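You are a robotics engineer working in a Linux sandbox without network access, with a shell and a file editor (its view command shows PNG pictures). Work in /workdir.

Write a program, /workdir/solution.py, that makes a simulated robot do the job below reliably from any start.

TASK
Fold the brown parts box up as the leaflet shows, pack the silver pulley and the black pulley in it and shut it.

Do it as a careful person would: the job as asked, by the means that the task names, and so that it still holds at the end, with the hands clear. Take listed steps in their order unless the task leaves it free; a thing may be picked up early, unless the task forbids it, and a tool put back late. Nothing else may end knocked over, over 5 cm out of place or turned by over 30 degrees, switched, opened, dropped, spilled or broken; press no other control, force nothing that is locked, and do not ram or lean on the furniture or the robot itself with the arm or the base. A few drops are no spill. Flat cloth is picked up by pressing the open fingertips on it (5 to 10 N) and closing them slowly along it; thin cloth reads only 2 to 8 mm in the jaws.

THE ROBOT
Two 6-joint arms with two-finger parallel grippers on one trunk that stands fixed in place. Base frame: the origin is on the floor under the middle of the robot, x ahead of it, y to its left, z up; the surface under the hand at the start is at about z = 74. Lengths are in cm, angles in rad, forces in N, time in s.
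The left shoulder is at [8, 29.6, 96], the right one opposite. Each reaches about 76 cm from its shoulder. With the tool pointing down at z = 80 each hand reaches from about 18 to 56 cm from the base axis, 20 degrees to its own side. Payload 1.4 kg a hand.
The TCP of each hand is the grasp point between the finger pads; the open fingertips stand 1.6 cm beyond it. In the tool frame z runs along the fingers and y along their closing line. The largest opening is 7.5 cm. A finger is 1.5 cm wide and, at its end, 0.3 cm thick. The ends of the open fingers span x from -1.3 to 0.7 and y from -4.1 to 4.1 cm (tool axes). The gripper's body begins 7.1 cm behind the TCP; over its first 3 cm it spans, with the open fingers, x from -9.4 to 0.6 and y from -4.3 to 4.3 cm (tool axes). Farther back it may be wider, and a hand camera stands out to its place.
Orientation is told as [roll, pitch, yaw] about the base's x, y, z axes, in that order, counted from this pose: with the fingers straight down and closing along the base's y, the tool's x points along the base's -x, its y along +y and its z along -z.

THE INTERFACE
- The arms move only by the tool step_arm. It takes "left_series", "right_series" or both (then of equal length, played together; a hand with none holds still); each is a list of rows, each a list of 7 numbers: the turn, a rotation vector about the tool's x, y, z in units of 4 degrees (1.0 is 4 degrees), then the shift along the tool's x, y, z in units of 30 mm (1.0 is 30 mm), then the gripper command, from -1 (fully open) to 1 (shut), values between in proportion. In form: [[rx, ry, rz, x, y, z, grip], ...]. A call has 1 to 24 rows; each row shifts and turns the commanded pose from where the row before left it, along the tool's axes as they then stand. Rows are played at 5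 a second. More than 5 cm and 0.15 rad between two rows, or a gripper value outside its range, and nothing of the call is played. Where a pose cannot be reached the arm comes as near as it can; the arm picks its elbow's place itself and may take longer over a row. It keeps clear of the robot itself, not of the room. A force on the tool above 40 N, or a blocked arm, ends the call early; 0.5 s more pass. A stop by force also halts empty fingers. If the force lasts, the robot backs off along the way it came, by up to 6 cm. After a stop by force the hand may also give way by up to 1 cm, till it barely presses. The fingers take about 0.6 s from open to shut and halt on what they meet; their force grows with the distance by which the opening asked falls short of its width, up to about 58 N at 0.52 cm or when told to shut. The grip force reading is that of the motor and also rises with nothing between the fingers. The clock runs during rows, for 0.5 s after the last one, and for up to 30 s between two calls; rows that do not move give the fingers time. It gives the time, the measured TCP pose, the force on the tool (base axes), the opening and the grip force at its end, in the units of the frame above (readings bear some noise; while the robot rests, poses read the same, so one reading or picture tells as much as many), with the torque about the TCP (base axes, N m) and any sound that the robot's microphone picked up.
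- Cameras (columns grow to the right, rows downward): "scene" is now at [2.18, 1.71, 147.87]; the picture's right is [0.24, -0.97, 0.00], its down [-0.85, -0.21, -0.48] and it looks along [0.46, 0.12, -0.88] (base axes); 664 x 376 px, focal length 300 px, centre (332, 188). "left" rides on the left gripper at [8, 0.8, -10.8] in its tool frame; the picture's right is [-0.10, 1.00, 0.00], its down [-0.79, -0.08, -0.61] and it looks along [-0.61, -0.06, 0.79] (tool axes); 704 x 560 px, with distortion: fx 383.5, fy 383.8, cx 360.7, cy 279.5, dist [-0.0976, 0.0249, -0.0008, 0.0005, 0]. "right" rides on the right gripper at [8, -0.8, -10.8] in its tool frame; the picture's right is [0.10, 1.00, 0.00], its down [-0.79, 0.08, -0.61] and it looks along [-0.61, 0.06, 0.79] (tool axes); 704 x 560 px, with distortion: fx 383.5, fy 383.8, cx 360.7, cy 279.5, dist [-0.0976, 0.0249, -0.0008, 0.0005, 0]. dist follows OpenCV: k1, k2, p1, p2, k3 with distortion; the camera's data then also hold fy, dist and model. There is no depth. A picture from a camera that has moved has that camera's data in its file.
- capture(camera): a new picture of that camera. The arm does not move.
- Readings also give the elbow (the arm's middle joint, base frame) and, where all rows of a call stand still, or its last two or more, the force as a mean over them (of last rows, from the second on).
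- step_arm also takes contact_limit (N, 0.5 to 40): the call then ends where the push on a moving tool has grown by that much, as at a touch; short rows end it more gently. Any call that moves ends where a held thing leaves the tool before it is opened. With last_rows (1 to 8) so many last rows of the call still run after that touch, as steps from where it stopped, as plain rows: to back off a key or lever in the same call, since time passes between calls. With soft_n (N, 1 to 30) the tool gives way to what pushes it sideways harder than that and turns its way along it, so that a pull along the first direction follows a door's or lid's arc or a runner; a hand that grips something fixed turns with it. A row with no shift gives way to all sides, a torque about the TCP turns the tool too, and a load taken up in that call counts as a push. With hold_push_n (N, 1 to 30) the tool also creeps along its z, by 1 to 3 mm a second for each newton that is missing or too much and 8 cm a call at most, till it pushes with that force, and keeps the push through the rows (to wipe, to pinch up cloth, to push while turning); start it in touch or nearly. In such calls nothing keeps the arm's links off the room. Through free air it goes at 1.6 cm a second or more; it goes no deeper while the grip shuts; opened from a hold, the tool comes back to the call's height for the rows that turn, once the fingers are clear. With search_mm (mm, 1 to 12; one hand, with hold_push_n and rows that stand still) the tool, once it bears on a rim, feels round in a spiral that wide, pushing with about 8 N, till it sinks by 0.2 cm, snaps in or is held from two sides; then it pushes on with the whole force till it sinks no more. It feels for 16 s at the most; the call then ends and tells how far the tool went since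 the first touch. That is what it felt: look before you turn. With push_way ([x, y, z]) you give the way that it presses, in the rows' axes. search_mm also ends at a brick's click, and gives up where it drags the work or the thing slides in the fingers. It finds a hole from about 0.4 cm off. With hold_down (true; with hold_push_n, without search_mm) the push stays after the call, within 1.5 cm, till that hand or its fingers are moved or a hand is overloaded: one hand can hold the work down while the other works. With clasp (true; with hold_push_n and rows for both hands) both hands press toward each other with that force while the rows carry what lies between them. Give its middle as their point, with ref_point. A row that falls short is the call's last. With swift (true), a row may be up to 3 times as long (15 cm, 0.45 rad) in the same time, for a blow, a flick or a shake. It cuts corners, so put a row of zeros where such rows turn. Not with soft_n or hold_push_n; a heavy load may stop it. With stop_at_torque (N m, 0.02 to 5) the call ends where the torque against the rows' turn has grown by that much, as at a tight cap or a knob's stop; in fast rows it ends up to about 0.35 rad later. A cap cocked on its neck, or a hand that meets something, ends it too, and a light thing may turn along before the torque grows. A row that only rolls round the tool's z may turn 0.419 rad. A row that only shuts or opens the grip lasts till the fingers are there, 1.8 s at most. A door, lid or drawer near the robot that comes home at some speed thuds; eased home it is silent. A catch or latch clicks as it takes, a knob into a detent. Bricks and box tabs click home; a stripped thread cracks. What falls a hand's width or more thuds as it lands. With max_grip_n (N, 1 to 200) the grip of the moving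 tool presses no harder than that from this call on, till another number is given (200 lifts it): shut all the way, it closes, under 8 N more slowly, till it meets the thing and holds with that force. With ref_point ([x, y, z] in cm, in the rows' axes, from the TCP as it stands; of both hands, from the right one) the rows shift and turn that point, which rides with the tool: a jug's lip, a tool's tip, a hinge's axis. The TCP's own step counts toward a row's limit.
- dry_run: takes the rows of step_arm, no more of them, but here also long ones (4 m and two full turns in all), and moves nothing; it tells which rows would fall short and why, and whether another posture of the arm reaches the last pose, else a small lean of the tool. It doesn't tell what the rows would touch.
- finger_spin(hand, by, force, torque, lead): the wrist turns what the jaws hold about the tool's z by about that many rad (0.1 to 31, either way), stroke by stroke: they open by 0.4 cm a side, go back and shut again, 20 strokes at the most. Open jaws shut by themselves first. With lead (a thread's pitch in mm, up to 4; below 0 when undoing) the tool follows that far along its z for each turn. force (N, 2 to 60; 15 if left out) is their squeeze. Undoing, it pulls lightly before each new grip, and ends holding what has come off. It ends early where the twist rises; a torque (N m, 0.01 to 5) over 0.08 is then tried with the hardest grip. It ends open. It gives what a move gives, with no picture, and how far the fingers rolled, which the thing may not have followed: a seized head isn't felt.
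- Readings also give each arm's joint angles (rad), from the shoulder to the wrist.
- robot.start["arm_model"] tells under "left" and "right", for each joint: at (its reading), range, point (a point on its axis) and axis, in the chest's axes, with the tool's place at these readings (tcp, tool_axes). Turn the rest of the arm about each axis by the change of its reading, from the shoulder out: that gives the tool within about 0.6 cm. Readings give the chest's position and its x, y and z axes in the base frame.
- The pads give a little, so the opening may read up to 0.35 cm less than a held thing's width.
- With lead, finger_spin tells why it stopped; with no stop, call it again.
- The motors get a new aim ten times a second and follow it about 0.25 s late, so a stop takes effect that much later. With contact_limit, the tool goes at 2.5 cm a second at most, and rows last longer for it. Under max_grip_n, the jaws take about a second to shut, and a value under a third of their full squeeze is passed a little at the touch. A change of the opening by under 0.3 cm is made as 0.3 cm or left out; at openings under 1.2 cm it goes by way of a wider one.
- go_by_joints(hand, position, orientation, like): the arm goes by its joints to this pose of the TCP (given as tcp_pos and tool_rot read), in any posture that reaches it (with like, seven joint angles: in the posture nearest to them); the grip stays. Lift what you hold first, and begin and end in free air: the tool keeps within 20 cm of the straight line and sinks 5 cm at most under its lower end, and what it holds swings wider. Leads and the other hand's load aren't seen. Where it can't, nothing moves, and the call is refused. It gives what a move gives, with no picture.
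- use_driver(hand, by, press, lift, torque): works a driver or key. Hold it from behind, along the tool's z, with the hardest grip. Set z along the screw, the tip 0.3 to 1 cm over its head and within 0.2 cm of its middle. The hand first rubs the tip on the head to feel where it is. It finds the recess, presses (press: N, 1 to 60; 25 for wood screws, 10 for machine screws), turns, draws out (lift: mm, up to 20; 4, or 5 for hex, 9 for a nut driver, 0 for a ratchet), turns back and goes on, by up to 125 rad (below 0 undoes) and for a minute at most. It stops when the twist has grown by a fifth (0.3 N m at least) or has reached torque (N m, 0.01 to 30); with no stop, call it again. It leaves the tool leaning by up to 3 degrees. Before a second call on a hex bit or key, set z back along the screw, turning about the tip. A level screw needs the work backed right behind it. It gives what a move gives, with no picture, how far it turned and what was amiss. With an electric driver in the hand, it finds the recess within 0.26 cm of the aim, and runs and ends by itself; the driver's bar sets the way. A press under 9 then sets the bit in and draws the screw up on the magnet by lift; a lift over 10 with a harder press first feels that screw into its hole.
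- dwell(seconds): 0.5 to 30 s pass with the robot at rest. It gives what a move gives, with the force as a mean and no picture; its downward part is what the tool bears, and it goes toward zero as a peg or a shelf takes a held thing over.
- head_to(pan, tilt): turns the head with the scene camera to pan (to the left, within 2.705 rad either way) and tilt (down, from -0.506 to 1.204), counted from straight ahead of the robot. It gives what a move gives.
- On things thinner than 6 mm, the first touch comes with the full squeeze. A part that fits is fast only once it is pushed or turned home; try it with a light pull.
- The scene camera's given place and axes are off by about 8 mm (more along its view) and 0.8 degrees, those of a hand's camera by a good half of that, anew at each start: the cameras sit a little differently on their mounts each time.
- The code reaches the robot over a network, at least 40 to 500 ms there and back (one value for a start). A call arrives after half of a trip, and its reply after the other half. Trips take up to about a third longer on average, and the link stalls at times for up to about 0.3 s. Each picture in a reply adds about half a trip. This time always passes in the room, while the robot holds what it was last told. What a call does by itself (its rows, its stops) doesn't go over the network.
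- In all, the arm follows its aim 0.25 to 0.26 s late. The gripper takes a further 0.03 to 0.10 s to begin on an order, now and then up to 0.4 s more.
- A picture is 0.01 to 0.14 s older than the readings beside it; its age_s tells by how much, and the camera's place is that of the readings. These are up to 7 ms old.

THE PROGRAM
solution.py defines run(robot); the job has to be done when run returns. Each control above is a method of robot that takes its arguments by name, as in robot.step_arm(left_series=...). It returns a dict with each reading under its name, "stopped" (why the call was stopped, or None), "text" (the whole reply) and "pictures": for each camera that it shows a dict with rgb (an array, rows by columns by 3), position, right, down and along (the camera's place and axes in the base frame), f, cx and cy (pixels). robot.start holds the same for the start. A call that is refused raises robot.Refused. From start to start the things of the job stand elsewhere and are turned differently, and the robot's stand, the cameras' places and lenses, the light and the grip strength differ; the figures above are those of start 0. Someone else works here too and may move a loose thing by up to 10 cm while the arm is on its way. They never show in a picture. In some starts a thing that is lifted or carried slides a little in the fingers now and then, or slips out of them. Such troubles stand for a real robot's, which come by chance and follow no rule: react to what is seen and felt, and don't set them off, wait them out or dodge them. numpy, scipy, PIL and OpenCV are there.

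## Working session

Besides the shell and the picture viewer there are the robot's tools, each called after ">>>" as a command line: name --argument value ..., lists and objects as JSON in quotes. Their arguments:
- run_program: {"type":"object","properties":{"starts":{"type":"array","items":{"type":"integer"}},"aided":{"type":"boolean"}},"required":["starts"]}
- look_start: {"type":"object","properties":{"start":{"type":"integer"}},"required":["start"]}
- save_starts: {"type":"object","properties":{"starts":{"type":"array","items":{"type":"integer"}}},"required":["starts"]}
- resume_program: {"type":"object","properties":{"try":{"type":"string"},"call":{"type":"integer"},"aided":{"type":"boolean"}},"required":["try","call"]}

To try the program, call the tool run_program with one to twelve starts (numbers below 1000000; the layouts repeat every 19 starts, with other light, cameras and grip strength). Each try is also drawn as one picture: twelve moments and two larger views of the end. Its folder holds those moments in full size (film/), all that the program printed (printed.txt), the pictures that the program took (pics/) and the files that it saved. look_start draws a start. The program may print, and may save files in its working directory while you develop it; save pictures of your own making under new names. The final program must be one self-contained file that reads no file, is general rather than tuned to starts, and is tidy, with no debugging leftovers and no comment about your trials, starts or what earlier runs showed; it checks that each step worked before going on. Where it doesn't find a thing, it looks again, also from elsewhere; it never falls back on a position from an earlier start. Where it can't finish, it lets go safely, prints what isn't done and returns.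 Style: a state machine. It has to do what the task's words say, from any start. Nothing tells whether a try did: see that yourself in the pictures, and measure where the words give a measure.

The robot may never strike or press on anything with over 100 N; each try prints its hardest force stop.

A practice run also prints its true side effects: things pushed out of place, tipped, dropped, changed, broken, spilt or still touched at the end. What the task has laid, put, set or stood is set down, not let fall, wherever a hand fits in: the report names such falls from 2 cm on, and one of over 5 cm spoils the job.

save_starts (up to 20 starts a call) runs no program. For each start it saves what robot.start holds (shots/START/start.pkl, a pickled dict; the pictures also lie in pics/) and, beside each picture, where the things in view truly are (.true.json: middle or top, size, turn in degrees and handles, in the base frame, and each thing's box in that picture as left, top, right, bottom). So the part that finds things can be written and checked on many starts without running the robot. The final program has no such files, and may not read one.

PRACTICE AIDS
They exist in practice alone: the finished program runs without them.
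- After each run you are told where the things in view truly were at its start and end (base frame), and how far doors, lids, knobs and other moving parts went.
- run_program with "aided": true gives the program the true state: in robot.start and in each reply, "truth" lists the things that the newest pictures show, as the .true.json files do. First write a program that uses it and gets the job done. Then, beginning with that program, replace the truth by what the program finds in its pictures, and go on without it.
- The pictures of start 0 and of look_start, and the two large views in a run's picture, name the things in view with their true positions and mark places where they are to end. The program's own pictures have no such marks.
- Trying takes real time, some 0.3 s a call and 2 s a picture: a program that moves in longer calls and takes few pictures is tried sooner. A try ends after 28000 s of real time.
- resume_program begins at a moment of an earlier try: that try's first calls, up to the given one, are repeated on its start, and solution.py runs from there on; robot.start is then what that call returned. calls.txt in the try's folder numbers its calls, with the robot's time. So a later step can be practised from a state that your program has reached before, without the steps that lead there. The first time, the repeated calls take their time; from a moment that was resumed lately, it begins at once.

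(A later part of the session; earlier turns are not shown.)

```bash
cd /workdir; cat s/c_rig.py s/f_base.py
```

```text
# ---------------------------------------------------------------- moving the arms

OPEN = 7.5
MOST_GIVE = 0.18        # a joint is never asked to stand farther than this beyond its place, in rad
Way = namedtuple('Way', 'tip R width push rows', defaults=(None, NONE, 1))     # push: force of the fingertips, in N


class Setback(Exception):
    """A step did not go as planned."""


class Arm:
    """One arm: what it was told, what it reads and how its readings differ from the truth."""

    def __init__(self, hand, reply):
        self.hand = hand
        along, right = unit([-8, -0.8 * SIGN[hand], 10.43]), unit([-0.1 * SIGN[hand], 1, 0])
        self.mount = Frame(np.stack([right, np.cross(along, right), along], 1), vec(8, 0.8 * SIGN[hand], -10.8))
        self.eye, self.apexes = self.mount, []
        self.offset, self.shift = np.zeros(6), np.zeros(3)
        self.read(reply)
        self.width = self.opening
        self.stand_still()

    def read(self, reply):
        R = Rotation.from_euler('xyz', reply[self.hand + '_tool_rot']).as_matrix() @ DOWN
        self.reading = vec(*reply[self.hand + '_tcp_pos']), R
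        self.q, _, self.spheres = inverse(self.hand, *self.reading)
        self.opening, self.squeeze = reply[self.hand + '_width'], reply[self.hand + '_gripper_force']

    def stand_still(self):
        self.aim, self.goal, self.push, self.trim, self.in_step = self.reading, self.actual(), NONE, NONE, False

    def actual(self, q=None):
        """Fingertips and tool axes at these joint readings."""
        tcp, R, _ = forward(self.hand, (self.q if q is None else q) + self.offset)
        return tcp + R @ TIP + self.shift, R

    def posture(self, tip, R):
        """Joint readings, margin and spheres of the arm with its fingertips there."""
        q, margin, spheres = inverse(self.hand, tip - self.shift - R @ TIP, R)
        q = q - self.offset
        return q, np.minimum(margin, np.minimum(q - LOWEST, HIGHEST - q).min(-1)), spheres

    def command(self, tip, R, push):
        """The pose to ask for, so that the soft joints exert the push."""
        q = self.posture(tip + self.trim, R)[0]
        give = forward(self.hand, q)[2][:3].T @ push / 100 / STIFFNESS
        return forward(self.hand, np.clip(q + give / max(1, np.abs(give).max() / MOST_GIVE), LOWEST + 0.02, HIGHEST - 0.02))[:2]

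    def camera(self):
        tip, R = self.actual()
        return Frame(R @ self.eye.R, tip + R @ (self.eye.p - TIP))

    def forget(self, everything):
        if everything:
            self.offset, self.shift, self.eye = np.zeros(6), NONE, self.mount
            self.stand_still()

    def find_fingertips(self, view):
        """Note where the middle between the open fingertips lies in the camera's own frame."""
        half, camera = self.opening / 2 + 0.1, view.camera
        seen = [finger_apex(view.rgb, view.project(camera.out(self.mount.into(APEX + Y * side * half)))) for side in (-1, 1)]
        if all(pixel is not None for pixel in seen):
            rays = view.rays(seen) @ camera.R
            depths = np.linalg.lstsq(self.mount.R @ rays.T * [-1, 1], 2 * half * Y, rcond=None)[0]
            self.apexes.append(depths @ rays / 2)

    def calibrate(self, sightings):
        """Fit the errors of the joints and of the camera's mount to (joint readings, true frame of the camera)."""
        apex = np.median(self.apexes or [self.mount.into(APEX)], 0)

        def misfit(v):
            parts = [v / vec(0.05, 0.015, 0.015, 0.04, 0.04, 0.03, 3, 3, 3, 0.008, 0.008, 0.008)]
            for q, camera in sightings:
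                tcp, R, _ = forward(self.hand, q + v[:6])
                parts += [(camera.out(apex) - tcp - R @ APEX - v[6:9]) / 0.08, rotvec(camera.R @ (R @ turn(v[9:]) @ self.mount.R).T) / 0.003]
            return np.concatenate(parts)
        fit, goal = least_squares(misfit, np.zeros(12), loss='soft_l1', f_scale=2), self.posture(*self.goal)[0]
        self.offset, self.shift, R = fit.x[:6], fit.x[6:9], turn(fit.x[9:]) @ self.mount.R
        self.eye, self.goal = Frame(R, APEX - R @ apex), self.actual(goal)
        return np.median(np.linalg.norm(fit.fun[12:].reshape(-1, 6), axis=1))


class Rig:
    """Both arms, moved by fingertip poses."""

    def __init__(self, robot):
        self.robot = robot
        self.arms = {hand: Arm(hand, robot.start) for hand in SIGN}
        self.bench, self.clicks = None, 0

    def call(self, name, **arguments):
        try:
            reply = getattr(self.robot, name)(**arguments)
        except self.robot.Refused as refusal:
            raise Setback(f'{name} was refused: {refusal}')
        self.clicks += reply['text'].count('click')
        for arm in self.arms.values():
            if arm.hand + '_tcp_pos' in reply:
                arm.read(reply)
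        return reply

    def wait(self, seconds): self.call('dwell', seconds=seconds)

    def room(self, hand, tip, R):
        """How comfortably an arm takes a pose (below 0: not at all), and its spheres."""
        _, margin, spheres = self.arms[hand].posture(tip, R)
        # A pose under the table stands for a hand that presses on it.
        held_up = spheres + self.arms[hand].shift + Z * np.maximum(TABLE - tip[..., None, 2:], 0)
        gap = np.minimum(gap_to_body(spheres), (held_up[..., 2] - RADII - TABLE + 1)[..., BULK].min(-1))
        if self.bench:
            gap = np.minimum(gap, (self.bench.gap(held_up) - RADII).min(-1))
        return np.minimum(margin, gap / 10), spheres

    def move(self, ways, frame=BASE, pace=3.0, **options):
        """Take the fingertips of one or both hands through their ways, given in that frame."""
        tracks = {}
        for hand, path in ways.items():
            arm, tracks[hand] = self.arms[hand], []
            for way in path:
                (tip0, R0), tip, R, push = arm.goal, frame.out(way.tip), frame.R @ way.R, frame.R @ way.push
                spin, width = rotvec(R0.T @ R), arm.width if way.width is None else way.width
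                n = math.ceil(max(np.linalg.norm(tip - tip0) / pace, np.linalg.norm(spin) / (0.04 * pace),
                                  np.linalg.norm(push - arm.push) / 3, way.rows) - 1e-6)
                for t in np.arange(1, n + 1) / n:
                    pose = arm.command(tip0 + t * (tip - tip0), R0 @ turn(t * spin), arm.push + t * (push - arm.push))
                    tracks[hand].append((*pose, arm.width + t * (width - arm.width)))
                arm.goal, arm.push, arm.width = (tip, R), push, width
        self.play(tracks, **options)

    def play(self, tracks, **options):
        """Send lists of commanded poses and openings as rows."""
        count = max(map(len, tracks.values()))
        queue = [{hand: track[min(i, len(track) - 1)] for hand, track in tracks.items()} for i in range(count)]
        while queue:
            series, sources = {hand: [] for hand in queue[0]}, []
            for i, targets in enumerate(queue):
                while len(sources) < 24 and (not sources or sources[-1] != (i, True)):
                    sources.append((i, all([self.add_row(series[hand], self.arms[hand], *targets[hand]) for hand in series])))
            reply = self.call('step_arm', **{hand + '_series': rows for hand, rows in series.items()}, **options)
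            if 'left the tool' in reply['text']:
                # A panel has sprung from between the fingers, which makes both arms forget what they were told.
                row = int(reply['text'].split('stopped in row ')[1].split()[0]) if 'stopped in row ' in reply['text'] else len(sources)
                targets, *queue = queue[sources[row - 1][0]:]
                for hand, arm in self.arms.items():
                    if hand in targets or arm.push.any():
                        self.tell(hand, *targets.get(hand, arm.aim)[:2])
                    else:
                        arm.stand_still()
            elif reply['stopped'] or 'short by' in reply['text'] or 'out of reach' in reply['text']:
                for arm in self.arms.values():
                    arm.stand_still()
                raise Setback(f'the move was cut short ({reply["stopped"] or "out of reach"})')
            else:
                queue = queue[sources[-1][0] + sources[-1][1]:]

    @staticmethod
    def add_row(rows, arm, tcp, R, width):
        """Append the longest row toward a pose and tell whether it gets there."""
        shift, spin = arm.aim[1].T @ (tcp - arm.aim[0]), rotvec(arm.aim[1].T @ R)
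        share = 1 / max(1, np.linalg.norm(shift) / 4.5, np.linalg.norm(spin) / 0.14)
        grip = np.clip(1 - 2 * width / OPEN, -1, 1)
        rows.append([float(v) for v in (*spin * share / math.radians(4), *shift * share / 3, grip)])
        arm.aim = arm.aim[0] + arm.aim[1] @ shift * share, arm.aim[1] @ turn(spin * share)
        return share == 1

    def tell(self, hand, tcp, R):
        """Give an arm its pose outright, so that the pose which the next rows count from is known."""
        self.call('go_by_joints', hand=hand, position=tcp.tolist(), orientation=Rotation.from_matrix(R @ DOWN).as_euler('xyz').tolist())
        self.arms[hand].aim, self.arms[hand].in_step = (tcp, R), True

    def get_in_step(self, hand):
        arm = self.arms[hand]
        q = np.clip(arm.q - vec(0, 0.06, 0, 0, 0, 0), LOWEST + 0.08, HIGHEST - 0.08)
        self.tell(hand, *forward(hand, q)[:2])
        arm.goal, arm.push = arm.actual(q), NONE

    def route(self, hand, start, end, height):
        """Joint readings from one posture to another, arched up to that height over the table."""
        arm = self.arms[hand]
        (tip0, _), (tip1, _) = arm.actual(start), arm.actual(end)
        length = np.linalg.norm(tip1 - tip0) + 10 * np.abs(end - start)[3:].max()
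        n, route = max(2, math.ceil(max(length / 2.6, np.abs(end - start).max() / 0.09))), []
        for t in np.arange(1, n + 1) / n:
            q = start + t * (end - start)
            tip = arm.actual(q)[0]
            least = min(max(TABLE + height, min(tip0[2], tip1[2])), tip0[2] + 1.5 * t * length, tip1[2] + 1.5 * (1 - t) * length)
            q[1] -= max(0, least - tip[2]) / np.linalg.norm((tip - shoulder(hand))[:2])
            route.append(np.clip(q, LOWEST + 0.02, HIGHEST - 0.02))
        return route

    def resting(self, hand): return vec(-0.45, -0.1, 1.75, 1.25, math.pi / 2, 0)

    def travel(self, hand, tip, R, width=None, frame=BASE, height=10):
        """Go through free air to a pose, by way of the resting posture where the direct way is tight."""
        self.travel_to_posture(hand, self.arms[hand].posture(frame.out(tip), frame.R @ R)[0], width, height)

    def travel_to_posture(self, hand, end, width=None, height=10):
        arm, other = self.arms[hand], self.arms[OTHER[hand]]
        if not arm.in_step:
            self.get_in_step(hand)
        start, rest = arm.posture(*arm.goal)[0], self.resting(hand)
        beside = inverse(other.hand, *other.aim)[2]

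        def ease(route):
            room, spheres = self.room(hand, *map(np.array, zip(*map(arm.actual, route))))
            return min(room.min(), rooms_between(spheres, beside[None])[0], 0.1) - 0.0002 * len(route)

        def backed_off(q):
            tip, R = arm.actual(q)
            return [arm.posture(tip + offset, R)[0] for offset in (vec(0, 10 * SIGN[hand], 2), vec(-6, 8 * SIGN[hand], 2), vec(7, 8 * SIGN[hand], 2), 6 * Z)]
        route = self.route(hand, start, end, height)
        if ease(route) < 0.08:
            tucked = [np.r_[q[0], rest[1:4], q[4:]] for q in (start, end)]
            vias = [[q] for q in backed_off(start) + backed_off(end)] + [tucked, [tucked[0], rest, tucked[1]]]
            route = max([route] + [sum((self.route(hand, a, b, height) for a, b in zip([start] + via, via + [end])), []) for via in vias], key=ease)
        arm.width = arm.width if width is None else width
        arm.goal, arm.push, arm.trim = arm.actual(end), NONE, NONE
        self.play({hand: [(*forward(hand, q)[:2], arm.width) for q in route]})

    def park(self, hand, height=10):
        arm = self.arms[hand]
        if np.abs(arm.q - self.resting(hand)).max() > 0.1:
            self.travel_to_posture(hand, self.resting(hand), max(arm.width, 1.5), height)


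    def rest(self):
        """Park both arms, the outer one first."""
        for hand in sorted(SIGN, key=lambda hand: -SIGN[hand] * self.arms[hand].reading[0][1]):
            self.park(hand)
class Job:
    def __init__(self, robot):
        self.rig = Rig(robot)
        self.arms = self.rig.arms
        self.box, self.angles = None, dict.fromkeys(NAMES[1:], 0.0)
        self.scene, self.home, self.load = None, None, None

    def angle(self, name):
        return self.angles[name] + (self.angles['wall top'] if name == 'inner wall' else 0)

    # ---- looking

    def view(self, camera):
        picture = self.rig.call('capture', camera=camera)['pictures'][camera]
        if camera in SIGN:
            return View(picture, self.arms[camera].camera(), self.box)
        axes = Rotation.from_matrix(np.array([picture['right'], picture['down'], picture['along']]).T).as_matrix()
        return View(picture, self.scene or Frame(axes, vec(*picture['position'])), self.box)

    def sense(self, hand=None, changed=()):
        """Update the box from the scene camera and a hand's camera; changed: (crease, least angle, greatest angle)."""
        self.box = self.box.flat()
        views = [self.view(camera) for camera in ([hand] if hand else []) + ['scene']]
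        unsure = [name for name, _, _ in changed]
        for view in views:
            fit_box([view], self.angles, FIXED, (24, 12, 6, 3), unsure)
        if views[-1].fit(self.angles, unsure) < 0.3:
            self.look_for_box(views[-1], unsure)
        angles = self.angles
        for name, low, high in changed:
            angles = scan_angle(views, angles, name, low, high)
        doubt = {name: 4 if abs(angle) > 2 or name in unsure else 0.5 for name, angle in angles.items()}
        self.angles = fit_box(views, angles, doubt, (6, 3, 2))
        self.box = views[0].box if hand else views[0].box.flat()
        return views

    def look_for_box(self, view, unsure=()):
        """Search a scene picture for the box; it is a setback if it lies elsewhere than it was thought to."""
        thought, fit = view.box, view.fit(self.angles, unsure)
        search_box(view, self.angles, 13, 36)
        fit_box([view], self.angles, FIXED, (24, 12, 6, 3), unsure)
        self.note('search', fit, view.fit(self.angles, unsure), view.box.p, view.box.yaw)
        if view.fit(self.angles, unsure) < fit + 0.15:
            view.box = thought
        elif apart(view.box, self.box) > 2:
            self.box = view.box.flat()
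            raise Setback('the box has moved')

    # ---- planning

    def rate(self, options, avoid=()):
        """options: (hand, ways, penalty); avoid: points to keep clear of. Returns the room that each leaves and the spheres of its arm."""
        tips, axes, widths = (np.array([[way[k] for way in ways] for _, ways, _ in options], float) for k in range(3))
        room, spheres = np.zeros(len(options)), np.zeros((*widths.shape, len(RADII), 3))
        for hand in SIGN:
            mine = np.array([option[0] == hand for option in options])
            if mine.any():
                margins, spheres[mine] = self.rig.room(hand, self.box.out(tips[mine]), self.box.R @ axes[mine])
                room[mine] = margins.min(1)
        for i in np.nonzero((room > 0) & (len(avoid) > 0))[0]:
            room[i] = min(room[i], 0.08 + gap_to_hand(avoid, tips[i], axes[i], widths[i])[tips[i, :, 2] > 0].min() / 5)
        return room, spheres

    @staticmethod
    def worth(room, penalty): return np.where(room > LEAST_ROOM, np.minimum(room, 0.22) - 2 * np.maximum(0, COMFORT - room) - penalty, -np.inf)

    def best(self, options, avoid=()):
        worth = self.worth(self.rate(options, avoid)[0], [option[2] for option in options])
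        return worth.max(), int(np.argmax(worth))

    def best_pair(self, first, second, avoid=(), second_avoid=()):
        """The best two options, one for each hand, that keep clear of each other."""
        (room, spheres), (room2, spheres2) = self.rate(first, avoid), self.rate(second, second_avoid)
        hands2, penalty2 = np.array([option[0] for option in second]), np.array([option[2] for option in second])
        best = (-np.inf, None)
        for i in np.argsort(-self.worth(room, [option[2] for option in first]))[:150]:
            least, penalty = np.minimum(room[i], room2), first[i][2] + penalty2
            rivals = np.nonzero((hands2 != first[i][0]) & (self.worth(least, penalty) > best[0] + 0.003))[0]
            if len(rivals):
                worth = self.worth(np.minimum(least[rivals], rooms_between(spheres[i], spheres2[rivals])), penalty[rivals])
                best = max(best, (worth.max(), (i, rivals[np.argmax(worth)])), key=lambda b: b[0])
        return best

    def choose(self, plan, what, good=0.1):
        """The choice that a plan makes. Where it would be cramped, the box is first slid to a place that suits it."""
        for _ in range(3):
            (worth, choice), here = plan(), self.box
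            if worth >= good:
                break

            def merit(place):
                self.box = Frame.on_table(*place)
                moved = np.linalg.norm(self.box.p[:2] - here.p[:2]) + abs(place[2] - here.yaw) / 4
                return plan()[0] - 0.002 * moved if self.fits(self.box) else -np.inf
            place, best = max(((p, merit(p)) for p in (vec(*here.p[:2], here.yaw), self.home)), key=lambda b: b[1])
            for step, factors in ((2 * X, (-3, -2, -1, 1, 2, 3)), (3 * Y, (-2, -1, 1, 2)), (8 * Z, (-1, 1))):
                if best < good + 0.03:
                    place, best = max([(place, best)] + [(place + k * step, merit(place + k * step)) for k in factors], key=lambda b: b[1])
            self.box = here
            self.note('relocate', what, float(worth), place, float(best))
            if not best > worth + 0.04:
                break
            self.slide_to(Frame.on_table(*place))
        else:
            worth, choice = plan()
        if worth == -np.inf:
            raise Setback(f'the hands do not reach {what}')
        self.note('worth', what, float(worth))
        return choice

    def fits(self, box):
        """Whether the box would lie on the mat there, clear of the other things."""
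        points = box.out(Shape(self.angles).points()[::6] * [1, 1, 0])
        return self.rig.bench.on_mat(points).min() > -0.5 and self.rig.bench.gap(points).min() > 1.2

    def pick(self, options, what, avoid=(), good=0.1): return self.choose(lambda: self.best(options, avoid), what, good)

    def pick_with_holder(self, options, spots, what, avoid=(), good=0.05):
        """The best option together with a pose in which the other hand holds the box down."""
        holds = [(hand, [Way(vec(*spot, CARD + tip_drop(R, OPEN) + dz), R, OPEN) for dz in (7, 0, -3)], 0.001 * abs(pitch))
                 for yaw in range(0, 360, 30) for pitch in (-28, -14, 0, 12, 24) for R in [tool(yaw, pitch)] for spot in spots for hand in SIGN]
        rims = Shape(self.angles).rims()
        i, j = self.choose(lambda: self.best_pair(options, holds, avoid, rims), what, good)
        return i, (holds[j][0], holds[j][1][1])

    # ---- basic moves

    def move(self, hand, ways, **options): self.rig.move({hand: ways}, self.box, **options)

    def steer(self, hand, ways, axes=(1, 1, 1), tries=1, most=1.6, **options):
        """Move, and trim the next moves by what the fingertips have missed along these axes of the box."""
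        arm = self.arms[hand]
        for _ in range(tries):
            self.move(hand, ways, **options)
            miss = (arm.goal[0] - arm.actual()[0]) @ self.box.R * axes
            trim = arm.trim + self.box.R @ miss * 0.8
            arm.trim, ways = trim / max(1, np.linalg.norm(trim) / most), [ways[-1]._replace(rows=2)]
            if np.linalg.norm(miss) < 0.15:
                break

    def approach(self, hand, way, height=10):
        self.box = self.box.flat()
        self.rig.travel(hand, way.tip, way.R, way.width, self.box, height)

    def touch_off(self, hand, way, level=0.0):
        """Feel for the surface under a way, and correct the height of the box by it."""
        tip = vec(*way.tip[:2], level + tip_drop(way.R, way.width))
        self.steer(hand, [way._replace(tip=tip + Z * 1.2, rows=5)], max_grip_n=200)
        self.move(hand, [way._replace(tip=tip, push=-Z * 6, rows=rows) for rows in (5, 2)])
        self.box = Frame(self.box.R, self.box.p + Z * np.clip(self.box.into(self.arms[hand].actual()[0])[2] - tip[2], -1, 1))
        self.note('touch', self.box.into(self.arms[hand].actual()[0])[2] - tip[2], self.box.p[2] - TABLE)
        self.move(hand, [way._replace(tip=tip + Z * 0.5, rows=3)])

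    def hold_down(self, hand, way, press):
        tip, R = way.tip, way.R
        self.approach(hand, Way(tip - R[:, 2] * 8, R, way.width))
        self.steer(hand, [Way(tip - R[:, 2] * 5, R)])
        self.move(hand, [Way(tip - R[:, 2], R), Way(tip, R, rows=3), Way(tip, R, push=-Z * press, rows=3)], max_grip_n=200)

    def let_go(self, hand):
        tip, R = self.arms[hand].goal
        self.rig.move({hand: [Way(tip, R, rows=3), Way(tip - R[:, 2], R, rows=2), Way(tip - R[:, 2] * 8, R)]})

    def slide_to(self, goal):
        for _ in range(5):
            if apart(self.box, goal) < 1.3:
                break
            self.drag(goal)

    def drag(self, goal):
        """Slide the box over the mat with fingertips pressed on it: with one hand, or with both to turn it."""
        press, rims, self.box = 11, Shape(self.angles).rims(), self.box.flat()
        lid = ((0, 20), (4, 17), (-4, 17)) if self.angles['back wall'] < 5 else ()
        for share, both in ((1, True), (0.6, True), (1, False), (0.35, True), (0.7, False), (0.45, False), (0.25, False)):
            spin, shift = share * (goal.yaw - self.box.yaw), share * self.box.into(goal.p) * [1, 1, 0]
            if both and (abs(spin) < 3 or not lid):
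                continue
            spin = spin if both else np.clip(spin, *np.linalg.norm(shift) * vec(-2, 2))

            def options(spots):
                return [(hand, [Way(t * shift + about(Z, t * spin) @ vec(*spot, CARD + tip_drop(R, OPEN) + dz), about(Z, t * spin) @ R, OPEN)
                                for t, dz in ((0, 0), (0, 7), (0.5, -1), (1.1, -1), (1, 7))], 0.001 * abs(pitch))
                        for yaw in range(0, 360, 30) for pitch in (-25, -12, 0, 15) for R in [tool(yaw, pitch)] for spot in spots for hand in SIGN]

            def clear(options): return [option for option, room in zip(options, self.rate([(h, keys[:2], 0) for h, keys, _ in options], rims)[0]) if room > 0.1]
            lists = [clear(options(spots)) for spots in ([((0, 0), (0, -3), (3, -2), (-3, -2)), lid] if both else [((0, 0), (0, 3), (3, 0), (-3, 0)) + lid])]
            worth, choice = -np.inf, None
            if all(lists):
                worth, choice = self.best_pair(*lists) if both else self.best(*lists)
            if worth > 0.06:
                break
        if worth == -np.inf:
            raise Setback('the hands do not reach the box')
        plans = {options[i][0]: options[i][1] for options, i in zip(lists, np.atleast_1d(choice))}
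        self.note('drag', share, both, float(worth), {h: k[0].tip for h, k in plans.items()})
        self.rig.rest()
        for hand, keys in plans.items():
            self.hold_down(hand, keys[0], press)
        ends = {hand: keys[-1].tip - Z * 7 for hand, keys in plans.items()}
        pulls = {hand: (ends[hand] - keys[0].tip) / max(2, np.linalg.norm(ends[hand] - keys[0].tip)) * 0.45 * press - Z * press for hand, keys in plans.items()}
        steps = np.linspace(0, 1, 3 + int(max(np.linalg.norm(ends[hand] - keys[0].tip) for hand, keys in plans.items()) + abs(spin) / 4))
        self.rig.move({hand: [Way(t * shift + about(Z, t * spin) @ keys[0].tip, about(Z, t * spin) @ keys[0].R, push=pulls[hand], rows=1 if t else 4) for t in steps]
                       for hand, keys in plans.items()}, self.box)
        self.rig.move({hand: [Way(ends[hand], keys[-1].R, push=-Z * press / 2, rows=3)] for hand, keys in plans.items()}, self.box)
        for hand in plans:
            self.let_go(hand)
            self.rig.park(hand)
        self.box = Frame(self.box.R @ about(Z, 0.85 * spin), self.box.out(0.9 * shift))
        self.sense()
```

```bash
cd /workdir; cat s/a_kin.py s/b_box.py s/e_ways.py
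```

```text
import math
from collections import namedtuple
from itertools import product

import cv2
import numpy as np
from scipy.optimize import least_squares
from scipy.spatial.distance import cdist
from scipy.spatial.transform import Rotation

# ---------------------------------------------------------------- geometry helpers

X, Y, Z = np.eye(3)
NONE = np.zeros(3)
DOWN = np.diag([-1., 1., -1.])      # tool axes with the fingers straight down
TABLE = 74.0


def vec(*v): return np.array(v, float)
def unit(v): return np.asarray(v, float) / np.linalg.norm(v)
def sind(a): return math.sin(math.radians(a))
def cosd(a): return math.cos(math.radians(a))
def turn(v): return Rotation.from_rotvec(v).as_matrix()
def rotvec(R): return Rotation.from_matrix(R).as_rotvec()
def about(axis, degrees): return turn(np.asarray(axis, float) * math.radians(degrees))
def rot_x(a): return np.array([[1, 0, 0], [0, math.cos(a), -math.sin(a)], [0, math.sin(a), math.cos(a)]])
def rot_y(a): return np.array([[math.cos(a), 0, math.sin(a)], [0, 1, 0], [-math.sin(a), 0, math.cos(a)]])
def rot_z(a): return np.array([[math.cos(a), -math.sin(a), 0], [math.sin(a), math.cos(a), 0], [0, 0, 1]])


def tool(yaw, pitch=0.0, roll=0.0):
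    """Tool axes for angles in degrees, counted from the fingers pointing down."""
    return rot_z(math.radians(yaw)) @ rot_y(math.radians(pitch)) @ rot_x(math.radians(roll)) @ DOWN


class Frame(namedtuple('Frame', 'R p')):
    """Axes and origin of a thing in the base frame."""

    @classmethod
    def on_table(cls, x, y, yaw): return cls(rot_z(math.radians(yaw)), vec(x, y, TABLE))

    @property
    def yaw(self): return math.degrees(math.atan2(self.R[1, 0], self.R[0, 0]))
    def flat(self): return Frame.on_table(*self.p[:2], self.yaw)
    def out(self, points): return np.asarray(points) @ self.R.T + self.p
    def into(self, points): return (np.asarray(points) - self.p) @ self.R


BASE = Frame(np.eye(3), NONE)


def apart(a, b):
    """How far two places on the table differ; four degrees count as a centimetre."""
    return math.hypot(*(a.p - b.p)[:2], (a.yaw - b.yaw) / 4)


# ---------------------------------------------------------------- arm kinematics

SIGN = {'left': 1, 'right': -1}
OTHER = {'left': 'right', 'right': 'left'}
LOWEST = vec(-2.583, -1.536, 0.035, -1.536, 0.035, -2.059)
HIGHEST = vec(3.019, 2.059, 3.054, 1.536, 3.107, 2.059)
STIFFNESS = vec(80, 80, 80, 10, 10, 10)         # N m per rad
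UPPER_ARM, FOREARM, ELBOW_BEND, WRIST = 26.4, math.hypot(24.5, 6), math.atan2(6, 24.5), 7.4
FLANGE_TO_TCP = vec(-4.4, 0, -16.63)
TIP = vec(-0.27, 0, 1.82)                       # end of the fingers in the tool frame
APEX = vec(0.52, 0, 1.5)                        # the corner of a fingertip that the hand camera sees
# Spheres (x, y, z, radius; tool frame) round a hand, and the radii along the forearm and wrist.
HAND = np.array([[-.4, 1, -.39, 1.19], [-4.47, 1.73, -5.44, 1.03], [-2.13, 4.88, -6.69, 1.34], [-6.83, 4.81, -9.3, .3],
                 [-6.24, 1.21, -17.13, 5.43], [10.12, 1.46, -10.9, .5], [2.35, .47, -12.92, 1.4]])
HAND = np.r_[HAND, HAND * [1, -1, 1, 1]]
RADII = np.r_[HAND[:, 3], 5, 4.5, 4, 4, 4, 4.09, 3.37, 3.43]
BULK = np.r_[HAND[:, 2] < -6, [True] * 8]       # the spheres that are not on the fingers


def shoulder(hand): return vec(6, 30 * SIGN[hand], 96)


def forward(hand, q):
    """TCP, tool axes and the Jacobian of the fingertips for six joint angles."""
    s = SIGN[hand]
    A = rot_z(-s * q[0])
    across, points = A[:, 1], [shoulder(hand), shoulder(hand) + 2 * A[:, 0]]
    for angle, link in ((q[1], (0, 0, UPPER_ARM)), (q[2] - math.pi / 2, (24.5, 0, 6)), (q[3] - math.pi / 2, (0, 0, -WRIST))):
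        A = A @ rot_y(angle)
        points.append(points[-1] + A @ link)
    B = A @ rot_x(s * (q[4] - math.pi / 2)) @ rot_z(s * q[5])
    tcp, R = points[4] + B @ FLANGE_TO_TCP, B @ DOWN
    axes = np.array([-s * Z, across, across, across, s * A[:, 0], s * B[:, 2]])
    return tcp, R, np.c_[np.cross(axes, tcp + R @ TIP - np.array(points + points[4:])), axes].T


def inverse(hand, tcp, R):
    """Joint angles, their margin to the limits and the arm's spheres, for one pose or an array of poses."""
    s, A = SIGN[hand], R @ DOWN
    flange = tcp - A @ FLANGE_TO_TCP
    W = flange - shoulder(hand)
    azimuth = np.arctan2(W[..., 1], W[..., 0])
    c, n = np.cos(azimuth), np.sin(azimuth)
    ahead = c[..., None] * A[..., 0, :] + n[..., None] * A[..., 1, :]
    aside = c[..., None] * A[..., 1, :] - n[..., None] * A[..., 0, :]
    tilt = np.arctan2(ahead[..., 2], A[..., 2, 2])
    r, z = np.hypot(W[..., 0], W[..., 1]) - 2 + WRIST * np.sin(tilt), W[..., 2] + WRIST * np.cos(tilt)
    span = np.hypot(r, z)
    bend = np.arccos(np.clip((span ** 2 - UPPER_ARM ** 2 - FOREARM ** 2) / (2 * UPPER_ARM * FOREARM), -1, 1))
    lift = np.arctan2(r, z) - np.arctan2(FOREARM * np.sin(bend), UPPER_ARM + FOREARM * np.cos(bend))
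    q = np.stack([-s * azimuth, lift, bend + ELBOW_BEND, tilt - lift - bend - ELBOW_BEND + math.pi,
                  math.pi / 2 - s * np.arcsin(np.clip(aside[..., 2], -1, 1)), s * np.arctan2(aside[..., 0], aside[..., 1])], -1)
    margin = np.minimum(np.minimum(q - LOWEST, HIGHEST - q).min(-1), (UPPER_ARM + FOREARM - span) / 10)

    def point(r, z): return shoulder(hand) + np.stack([(r + 2) * c, (r + 2) * n, z], -1)
    elbow, wrist = point(UPPER_ARM * np.sin(lift), UPPER_ARM * np.cos(lift)), point(r, z)
    links = np.stack([elbow + t * (wrist - elbow) for t in np.linspace(0, 1, 6)] + [(wrist + flange) / 2, flange], -2)
    return q, margin, np.concatenate([tcp[..., None, :] + np.einsum('...ij,kj->...ki', R, HAND[:, :3]), links], -2)


def gap_to_body(spheres):
    """Clearance to the plate that carries both arms."""
    dx, dz = spheres[..., 0] - 17.6, np.abs(spheres[..., 2] - 83.5) - 2.8
    return (np.hypot(np.maximum(dx, 0), np.maximum(dz, 0)) + np.minimum(np.maximum(dx, dz), 0) - RADII).min(-1)


def rooms_between(arm, others):
    """The room that an arm leaves to each of several others; any of them may take a number of postures."""
    distance = cdist(arm.reshape(-1, 3), others.reshape(-1, 3)).reshape(-1, len(RADII), others.size // 3).min(0) - RADII[:, None]
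    return (distance.min(0).reshape(len(others), -1, len(RADII)) - RADII).min((1, 2)) / 20 - 0.15


def gap_to_hand(points, tips, R, widths):
    """Least clearance between some points and the fingers and body of a hand, for an array of poses."""
    x, y, z = np.moveaxis(np.einsum('...ji,...nj->...ni', R, points - tips[..., None, :]), -1, 0)
    aside = np.abs(y) - widths[..., None] / 2
    finger = np.max([z, x - 0.85, (-x - 0.75 + 0.8 * z) / 1.28, -aside, aside - 0.3 + 0.2 * z, -z - 9], 0)
    return np.minimum(finger, np.max([z + 8.9, x - 1, -x - 9.2, np.abs(y) - 4.9], 0)).min(-1)


def tip_drop(R, width):
    """How far the lowest corner of the fingertips lies under their middle."""
    return 0.7 * abs(R[2, 0]) + (width / 2 + 0.15) * abs(R[2, 1])

# ---------------------------------------------------------------- the box

CARD = 0.3
def _mirror(poly): return [(-x, y) for x, y in poly][::-1]
def _sym(half): return half + _mirror(half)
_side = [(9.15, -7.82), (13.07, -7.82), (13.07, 7.82), (9.15, 7.82)]
_fear = [(9.45, -12.87), (11.88, -12.87), (12.87, -10.85), (12.87, -7.82), (9.45, -7.82)]
_bear = [(9.45, 7.82), (12.87, 7.82), (12.87, 10.5), (11.88, 12.48), (9.45, 12.48)]
_wing = [(8.68, 12.65), (9.3, 12.8), (9.92, 13.24), (10.62, 13.99), (11.24, 14.98), (11.82, 16.1), (11.82, 25.57), (8.68, 26.8)]
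# name: parent, point on the crease, crease axis, outline (anticlockwise, on the flat blank)
PANELS = {
    'floor': (None, None, None, _sym([(9.15, -8.16), (9.15, 8.16)])),
    'left side': ('floor', (-9.15, 0), (0, 1), _mirror(_side)),
    'right side': ('floor', (9.15, 0), (0, -1), _side),
    'left front ear': ('left side', (0, -7.82), (-1, 0), _mirror(_fear)),
    'right front ear': ('right side', (0, -7.82), (-1, 0), _fear),
    'left back ear': ('left side', (0, 7.82), (1, 0), _mirror(_bear)),
    'right back ear': ('right side', (0, 7.82), (1, 0), _bear),
    'front wall': ('floor', (0, -8.16), (-1, 0), _sym([(9.3, -12.07), (9.3, -9.2), (9.15, -8.16)])),
    'wall top': ('front wall', (0, -12.07), (-1, 0), _sym([(8.9, -12.73), (8.9, -12.07)])),
    'inner wall': ('wall top', (0, -12.73), (-1, 0), _sym([(3.25, -16.47), (3.4, -16.77), (6.7, -16.77), (6.85, -16.47), (8.6, -16.47), (8.89, -12.73)])),
    'back wall': ('floor', (0, 8.16), (1, 0), _sym([(9.15, 8.16), (9.15, 12.05)])),
    'lid': ('back wall', (0, 12.05), (1, 0), _sym([(8.68, 12.05), (8.68, 27.34)])),
    'left wing': ('lid', (-8.68, 0), (0, 1), _mirror(_wing)),
    'right wing': ('lid', (8.68, 0), (0, -1), _wing),
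    'flap': ('lid', (0, 27.34), (1, 0), _sym([(8.28, 27.34), (7.07, 30.5)])),
}
SLOT = [(3.22, -7.3), (6.87, -7.3), (6.87, -7.73), (3.22, -7.73)]
NAMES = list(PANELS)

PARENT = [NAMES.index(PANELS[name][0]) if name != 'floor' else 0 for name in NAMES]
HINGE = np.array([(0, 0, 0)] + [(*PANELS[name][1], 0) for name in NAMES[1:]], float)
AXIS = np.array([(0, 0, 0)] + [(*PANELS[name][2], 0) for name in NAMES[1:]], float)
CARRIES = np.eye(len(NAMES), dtype=bool)        # [i, j]: crease i moves panel j
for _i in range(1, len(NAMES)):
    CARRIES[:, _i] |= CARRIES[:, PARENT[_i]]


def half_planes(outline):
    hull = cv2.convexHull(np.array(outline, 'f4'))[:, 0].astype(float)
    normals = [unit([b[1] - a[1], a[0] - b[0]]) for a, b in zip(hull, np.roll(hull, -1, 0))]
    return np.resize([[*n, -n @ a] for n, a in zip(normals, hull)], (8, 3))


BOUNDS = np.array([half_planes(PANELS[name][3]) for name in NAMES])


def outline_points(gap=0.4):
    """Points round each panel: place, way out, panel, and their crease (0 on a cut edge, -1 at a slot)."""
    rows = []
    for i, outline in [(i, PANELS[name][3]) for i, name in enumerate(NAMES)] + [(0, SLOT), (0, _mirror(SLOT))]:
        for a, b in zip(np.array(outline), np.roll(outline, -1, 0)):
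            n, count = unit([b[1] - a[1], a[0] - b[0]]), int(np.linalg.norm(b - a) / gap)
            for p in a + np.outer((np.arange(count) + 0.5) / max(count, 1), b - a):
                beside = [j for j in np.nonzero((BOUNDS @ [*(p + 0.03 * n), 1]).max(1) < 0)[0] if j != i]
                rows.append([*p, 0, *n, 0, i, -1 if len(outline) == 4 and abs(p[1] + 7.5) < 0.3 and i == 0 and abs(p[0]) < 7 else max(i, beside[0]) if beside else 0])
    rows = np.array(rows)
    return rows[:, :3], rows[:, 3:6], rows[:, 6].astype(int), rows[:, 7].astype(int)


RIM, RIM_OUT, RIM_PANEL, RIM_CREASE = outline_points()


class Shape:
    """The box in its own frame, with its creases at given angles."""

    def __init__(self, angles):
        self.angles = np.array([0] + [angles[name] for name in NAMES[1:]], float)
        self.R, self.p = Rotation.from_rotvec(AXIS * np.radians(self.angles)[:, None]).as_matrix(), np.zeros((len(NAMES), 3))
        self.p[0] = Z * CARD / 2
        for i, parent in list(enumerate(PARENT))[1:]:
            self.p[i] = self.p[parent] + self.R[parent] @ (HINGE[i] - self.R[i] @ HINGE[i])
            self.R[i] = self.R[parent] @ self.R[i]

    def frame(self, name): return Frame(self.R[NAMES.index(name)], self.p[NAMES.index(name)])

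    def points(self): return np.einsum('nij,nj->ni', self.R[RIM_PANEL], RIM) + self.p[RIM_PANEL]

    def rims(self, without=()):
        """Points round the panels that stand off the mat, but for those that the named creases carry."""
        points = self.points()
        return points[(points[:, 2] > 0.8) & ~CARRIES[[NAMES.index(name) for name in without]].any(0)[RIM_PANEL]][::2]

    def hits(self, eye, rays):
        """How far along each ray the plane of each panel is met within its outline."""
        start, way = np.einsum('ikj,ik->ij', self.R, eye - self.p)[:, None], rays @ self.R
        far = -start[..., 2] / (way[..., 2] + 1e-12)
        met = (start + far[..., None] * way) * [1, 1, 0] + Z
        return np.where((far > 0) & ((met @ BOUNDS.transpose(0, 2, 1)).max(-1) < 0), far, np.inf)
# ---------------------------------------------------------------- the job

ROLL = 36           # how far a hand leans over a panel that it folds, in degrees
COMFORT = 0.13      # least joint margin of a planned pose, in rad
LEAST_ROOM = 0.04
GRIP_HEIGHT = 0.6   # of the fingertips over the underside of a pulley
BRIDGE = 0.66       # width of the wall top


class Pinch:
    """One finger stands on the card `inset` inside a crease; the other takes the panel beyond it by its edge."""

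    def __init__(self, fold, hand, along, flip, pitch):
        self.fold, self.hand, self.out = fold, hand, vec(*fold.outward, 0)
        self.axis = np.cross(self.out, Z)
        self.point = vec(*fold.point, CARD) + along * self.axis
        self.R = tool(math.degrees(math.atan2(self.out[1], self.out[0])) - 90 + 180 * flip, pitch)
        self.inset = 3.0

    def way(self, roll, width, press=0.0, rows=1, jaws=None, lift=0.0):
        Q = about(self.axis, roll)
        tip = self.point - self.inset * self.out + Q @ (self.out * width / 2 + Z * tip_drop(self.R, 0)) + Z * lift
        return Way(tip, Q @ self.R, width if jaws is None else jaws, -Z * press, rows)

    def keys(self): return [self.way(0, 6, lift=7), self.way(-6, 6, lift=-2), self.way(ROLL + 4, 4, lift=-4), self.way(0, 6), self.way(ROLL, 4)]

    def edge(self, angle, short=0.0):
        """How far out from the crease and how high over the card the panel's outer face is, that short of its edge."""
        along = self.fold.length - short
        return along * cosd(angle) + CARD / 2 * sind(angle), along * sind(angle) - CARD / 2 * (1 + cosd(angle))

    def touching(self, angle, height, short=0.0):
        """Roll and opening at which that point of the panel lies that high on the outer finger."""
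        out, up = self.edge(angle, short)
        span = math.hypot(self.inset + out, up)
        return math.degrees(math.atan2(up, self.inset + out) - math.asin(min(1, height / span))), math.sqrt(max(span ** 2 - height ** 2, 0))

    def inner_finger(self, tip, R, width):
        """How far inside the crease the inner finger stands."""
        return max((self.point - tip + side * R[:, 1] * width / 2) @ self.out for side in (-1, 1))


# slack: how far along the crease a pinch may sit; inset: how far inside it the inner finger may stand
Fold = namedtuple('Fold', 'point outward length slack inset', defaults=(5.0,))
FOLDS = {'right side': Fold((9.15, 0), (1, 0), 3.92, 4), 'left side': Fold((-9.15, 0), (-1, 0), 3.92, 4),
         'inner wall': Fold((0, -12.73), (0, -1), 3.74, 3, 3.9), 'front wall': Fold((0, -8.16), (0, -1), 4.7, 3),
         'right wing': Fold((8.68, 20.8), (1, 0), 3.14, 2.5), 'left wing': Fold((-8.68, 20.8), (-1, 0), 3.14, 2.5),
         'flap': Fold((0, 27.34), (0, 1), 3.16, 3)}
EARS = {'left front ear': (-1, -1), 'right front ear': (1, -1), 'left back ear': (-1, 1), 'right back ear': (1, 1)}


FOOT = vec(0, -8.16, CARD / 2)      # the front wall's crease


def heading(angle): return vec(0, -cosd(angle), sind(angle))
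def ridge(wall, top): return FOOT + 3.91 * heading(wall) + BRIDGE * heading(wall + top)


class Clamp:
    """One finger behind the front wall, the other over the hem that it carries."""
    HEIGHT = 2.5

    def __init__(self, hand, yaw, pitch, x): self.hand, self.R, self.x = hand, tool(yaw, pitch), x

    def way(self, wall, lean, width, push=NONE, rows=1, back=0.0, jaws=None):
        Q, outer = about(X, lean), FOOT + X * self.x + self.HEIGHT * heading(wall) + CARD / 2 * heading(wall - 90)
        return Way(outer + Q @ vec(0, width / 2, back + tip_drop(self.R, 0) / 2), Q @ self.R, width if jaws is None else jaws, push, rows)

    def on_hem(self, hem, push=NONE, rows=1):
        """The front wall upright, and the hem bent by that angle."""
        inner = ridge(90, 0.42 * hem) + 2.2 * heading(90 + hem) + CARD / 2 * heading(hem)
        span, lean = inner[1] - FOOT[1] + CARD / 2, max(0, math.degrees(math.atan2(inner[2] - CARD / 2 - self.HEIGHT, inner[1] - FOOT[1] + CARD / 2)))
        Q, width = about(X, lean), span / cosd(lean)
        return Way(inner + X * self.x + Q @ vec(0, -width / 2, tip_drop(self.R, 0) / 2), Q @ self.R, width, push, rows)


def finger_corners(R, depth):
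    """Corners of the shut fingers that far behind their end, from the middle of their end."""
    return np.array([[x * (0.7 + 0.8 * depth * (x < 0)), y * (0.3 + 0.2 * depth), -depth] for x in (-1, 1) for y in (-1, 1)]) @ R.T


class Thumb:
    """Shut fingertips that push a panel over: with their side against its edge, and past upright with their end on its face."""
    SHORT = 1.1

    def __init__(self, fold, hand, R, along):
        self.length, self.hand, self.R, self.out = fold.length, hand, R, vec(*fold.outward, 0)
        self.point = vec(*fold.point, CARD / 2) + along * np.cross(self.out, Z)
        self.lead = [float(-(finger_corners(R, depth) @ self.out).min()) for depth in (0, self.SHORT)]
        self.overhang = (self.lead[1] - self.lead[0]) / self.SHORT

    def normal(self, angle): return Z * cosd(angle) - self.out * sind(angle)

    def way(self, angle, push=NONE, rows=1, lift=0.0, aside=0.0):
        radial = self.out * cosd(angle) + Z * sind(angle)
        short = np.interp(angle, (30, 80, 110, 150), (self.SHORT, 1.5, 1.5, 1.2))
        touch = self.point + self.length * radial - short * (Z if angle < 90 else radial) - self.normal(angle) * CARD / 2
        tip = touch + self.out * (aside + np.interp(angle, (80, 110), self.lead[::-1]))
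        return Way(vec(*tip[:2], max(tip[2], 0) + tip_drop(self.R, 0) + lift), self.R, 0.0, push, rows)


class Sweep:
    """Shut fingertips against the outer face of an ear. An ear that is pushed by its upper edge jams on the floor,
    so the tips lead, start low and lift it over the first part of its way."""

    def __init__(self, name, side, hand, R, follow):
        (self.sx, self.sy), self.hand, self.R, self.follow = EARS[name], hand, R, follow
        self.up, self.inward = vec(self.sx * cosd(side), 0, sind(side)), vec(-self.sx * sind(side), 0, cosd(side))

    def touch(self, angle, height):
        """Fingertips, tool axes, the ear's normal, and how much farther the fingers stand out at its upper edge than at their end."""
        along, normal = cosd(angle) * self.sy * Y + sind(angle) * self.inward, cosd(angle) * self.inward - sind(angle) * self.sy * Y
        R = rot_z(math.radians(self.sx * self.sy * self.follow * max(angle, 0))) @ self.R
        corners = np.r_[finger_corners(R, 0), finger_corners(R, 3.9 - height)]
        reach = corners @ normal
        lever = np.average(corners @ along, weights=np.exp(4 * reach))
        tip = vec(self.sx * 9.15, self.sy * 7.82, 0) + self.up * height + along * (3.4 - lever) - normal * (reach.max() + CARD / 2)
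        return tip, R, normal, reach[4:].max() - reach[:4].max()

    def way(self, angle, push=0.0, lift=0.0, rows=1, height=None):
        tip, R, normal, _ = self.touch(angle, height or np.interp(angle, (-25, 45, 105, 150), (1, 1.7, 2.1, 1.6)))
        return Way(tip + Z * lift, R, 0.0, normal * push, rows)

    def penalty(self): return sum(weight * max(0, self.touch(angle, 1.5)[3] + 0.15) for angle, weight in ((10, 0.15), (40, 0.08), (85, 0.08), (130, 0.03)))


def grip_offset(R):
    """Where the fingertips are from the middle of the underside of a pulley that they hold."""
    return 0.9 * R[:, 2] * [1, 1, 0] + Z * (GRIP_HEIGHT + tip_drop(R, 0) / 2)


def upright_tools(leans=(0, 14, 27)):
    """Tool axes all round, upright and leaning every way, with the lean of each."""
    return [(about(rot_z(math.radians(way)) @ X, lean) @ tool(yaw), lean) for yaw in range(0, 360, 30)
            for lean in leans for way in range(0, 360 if lean else 1, 45)]
```

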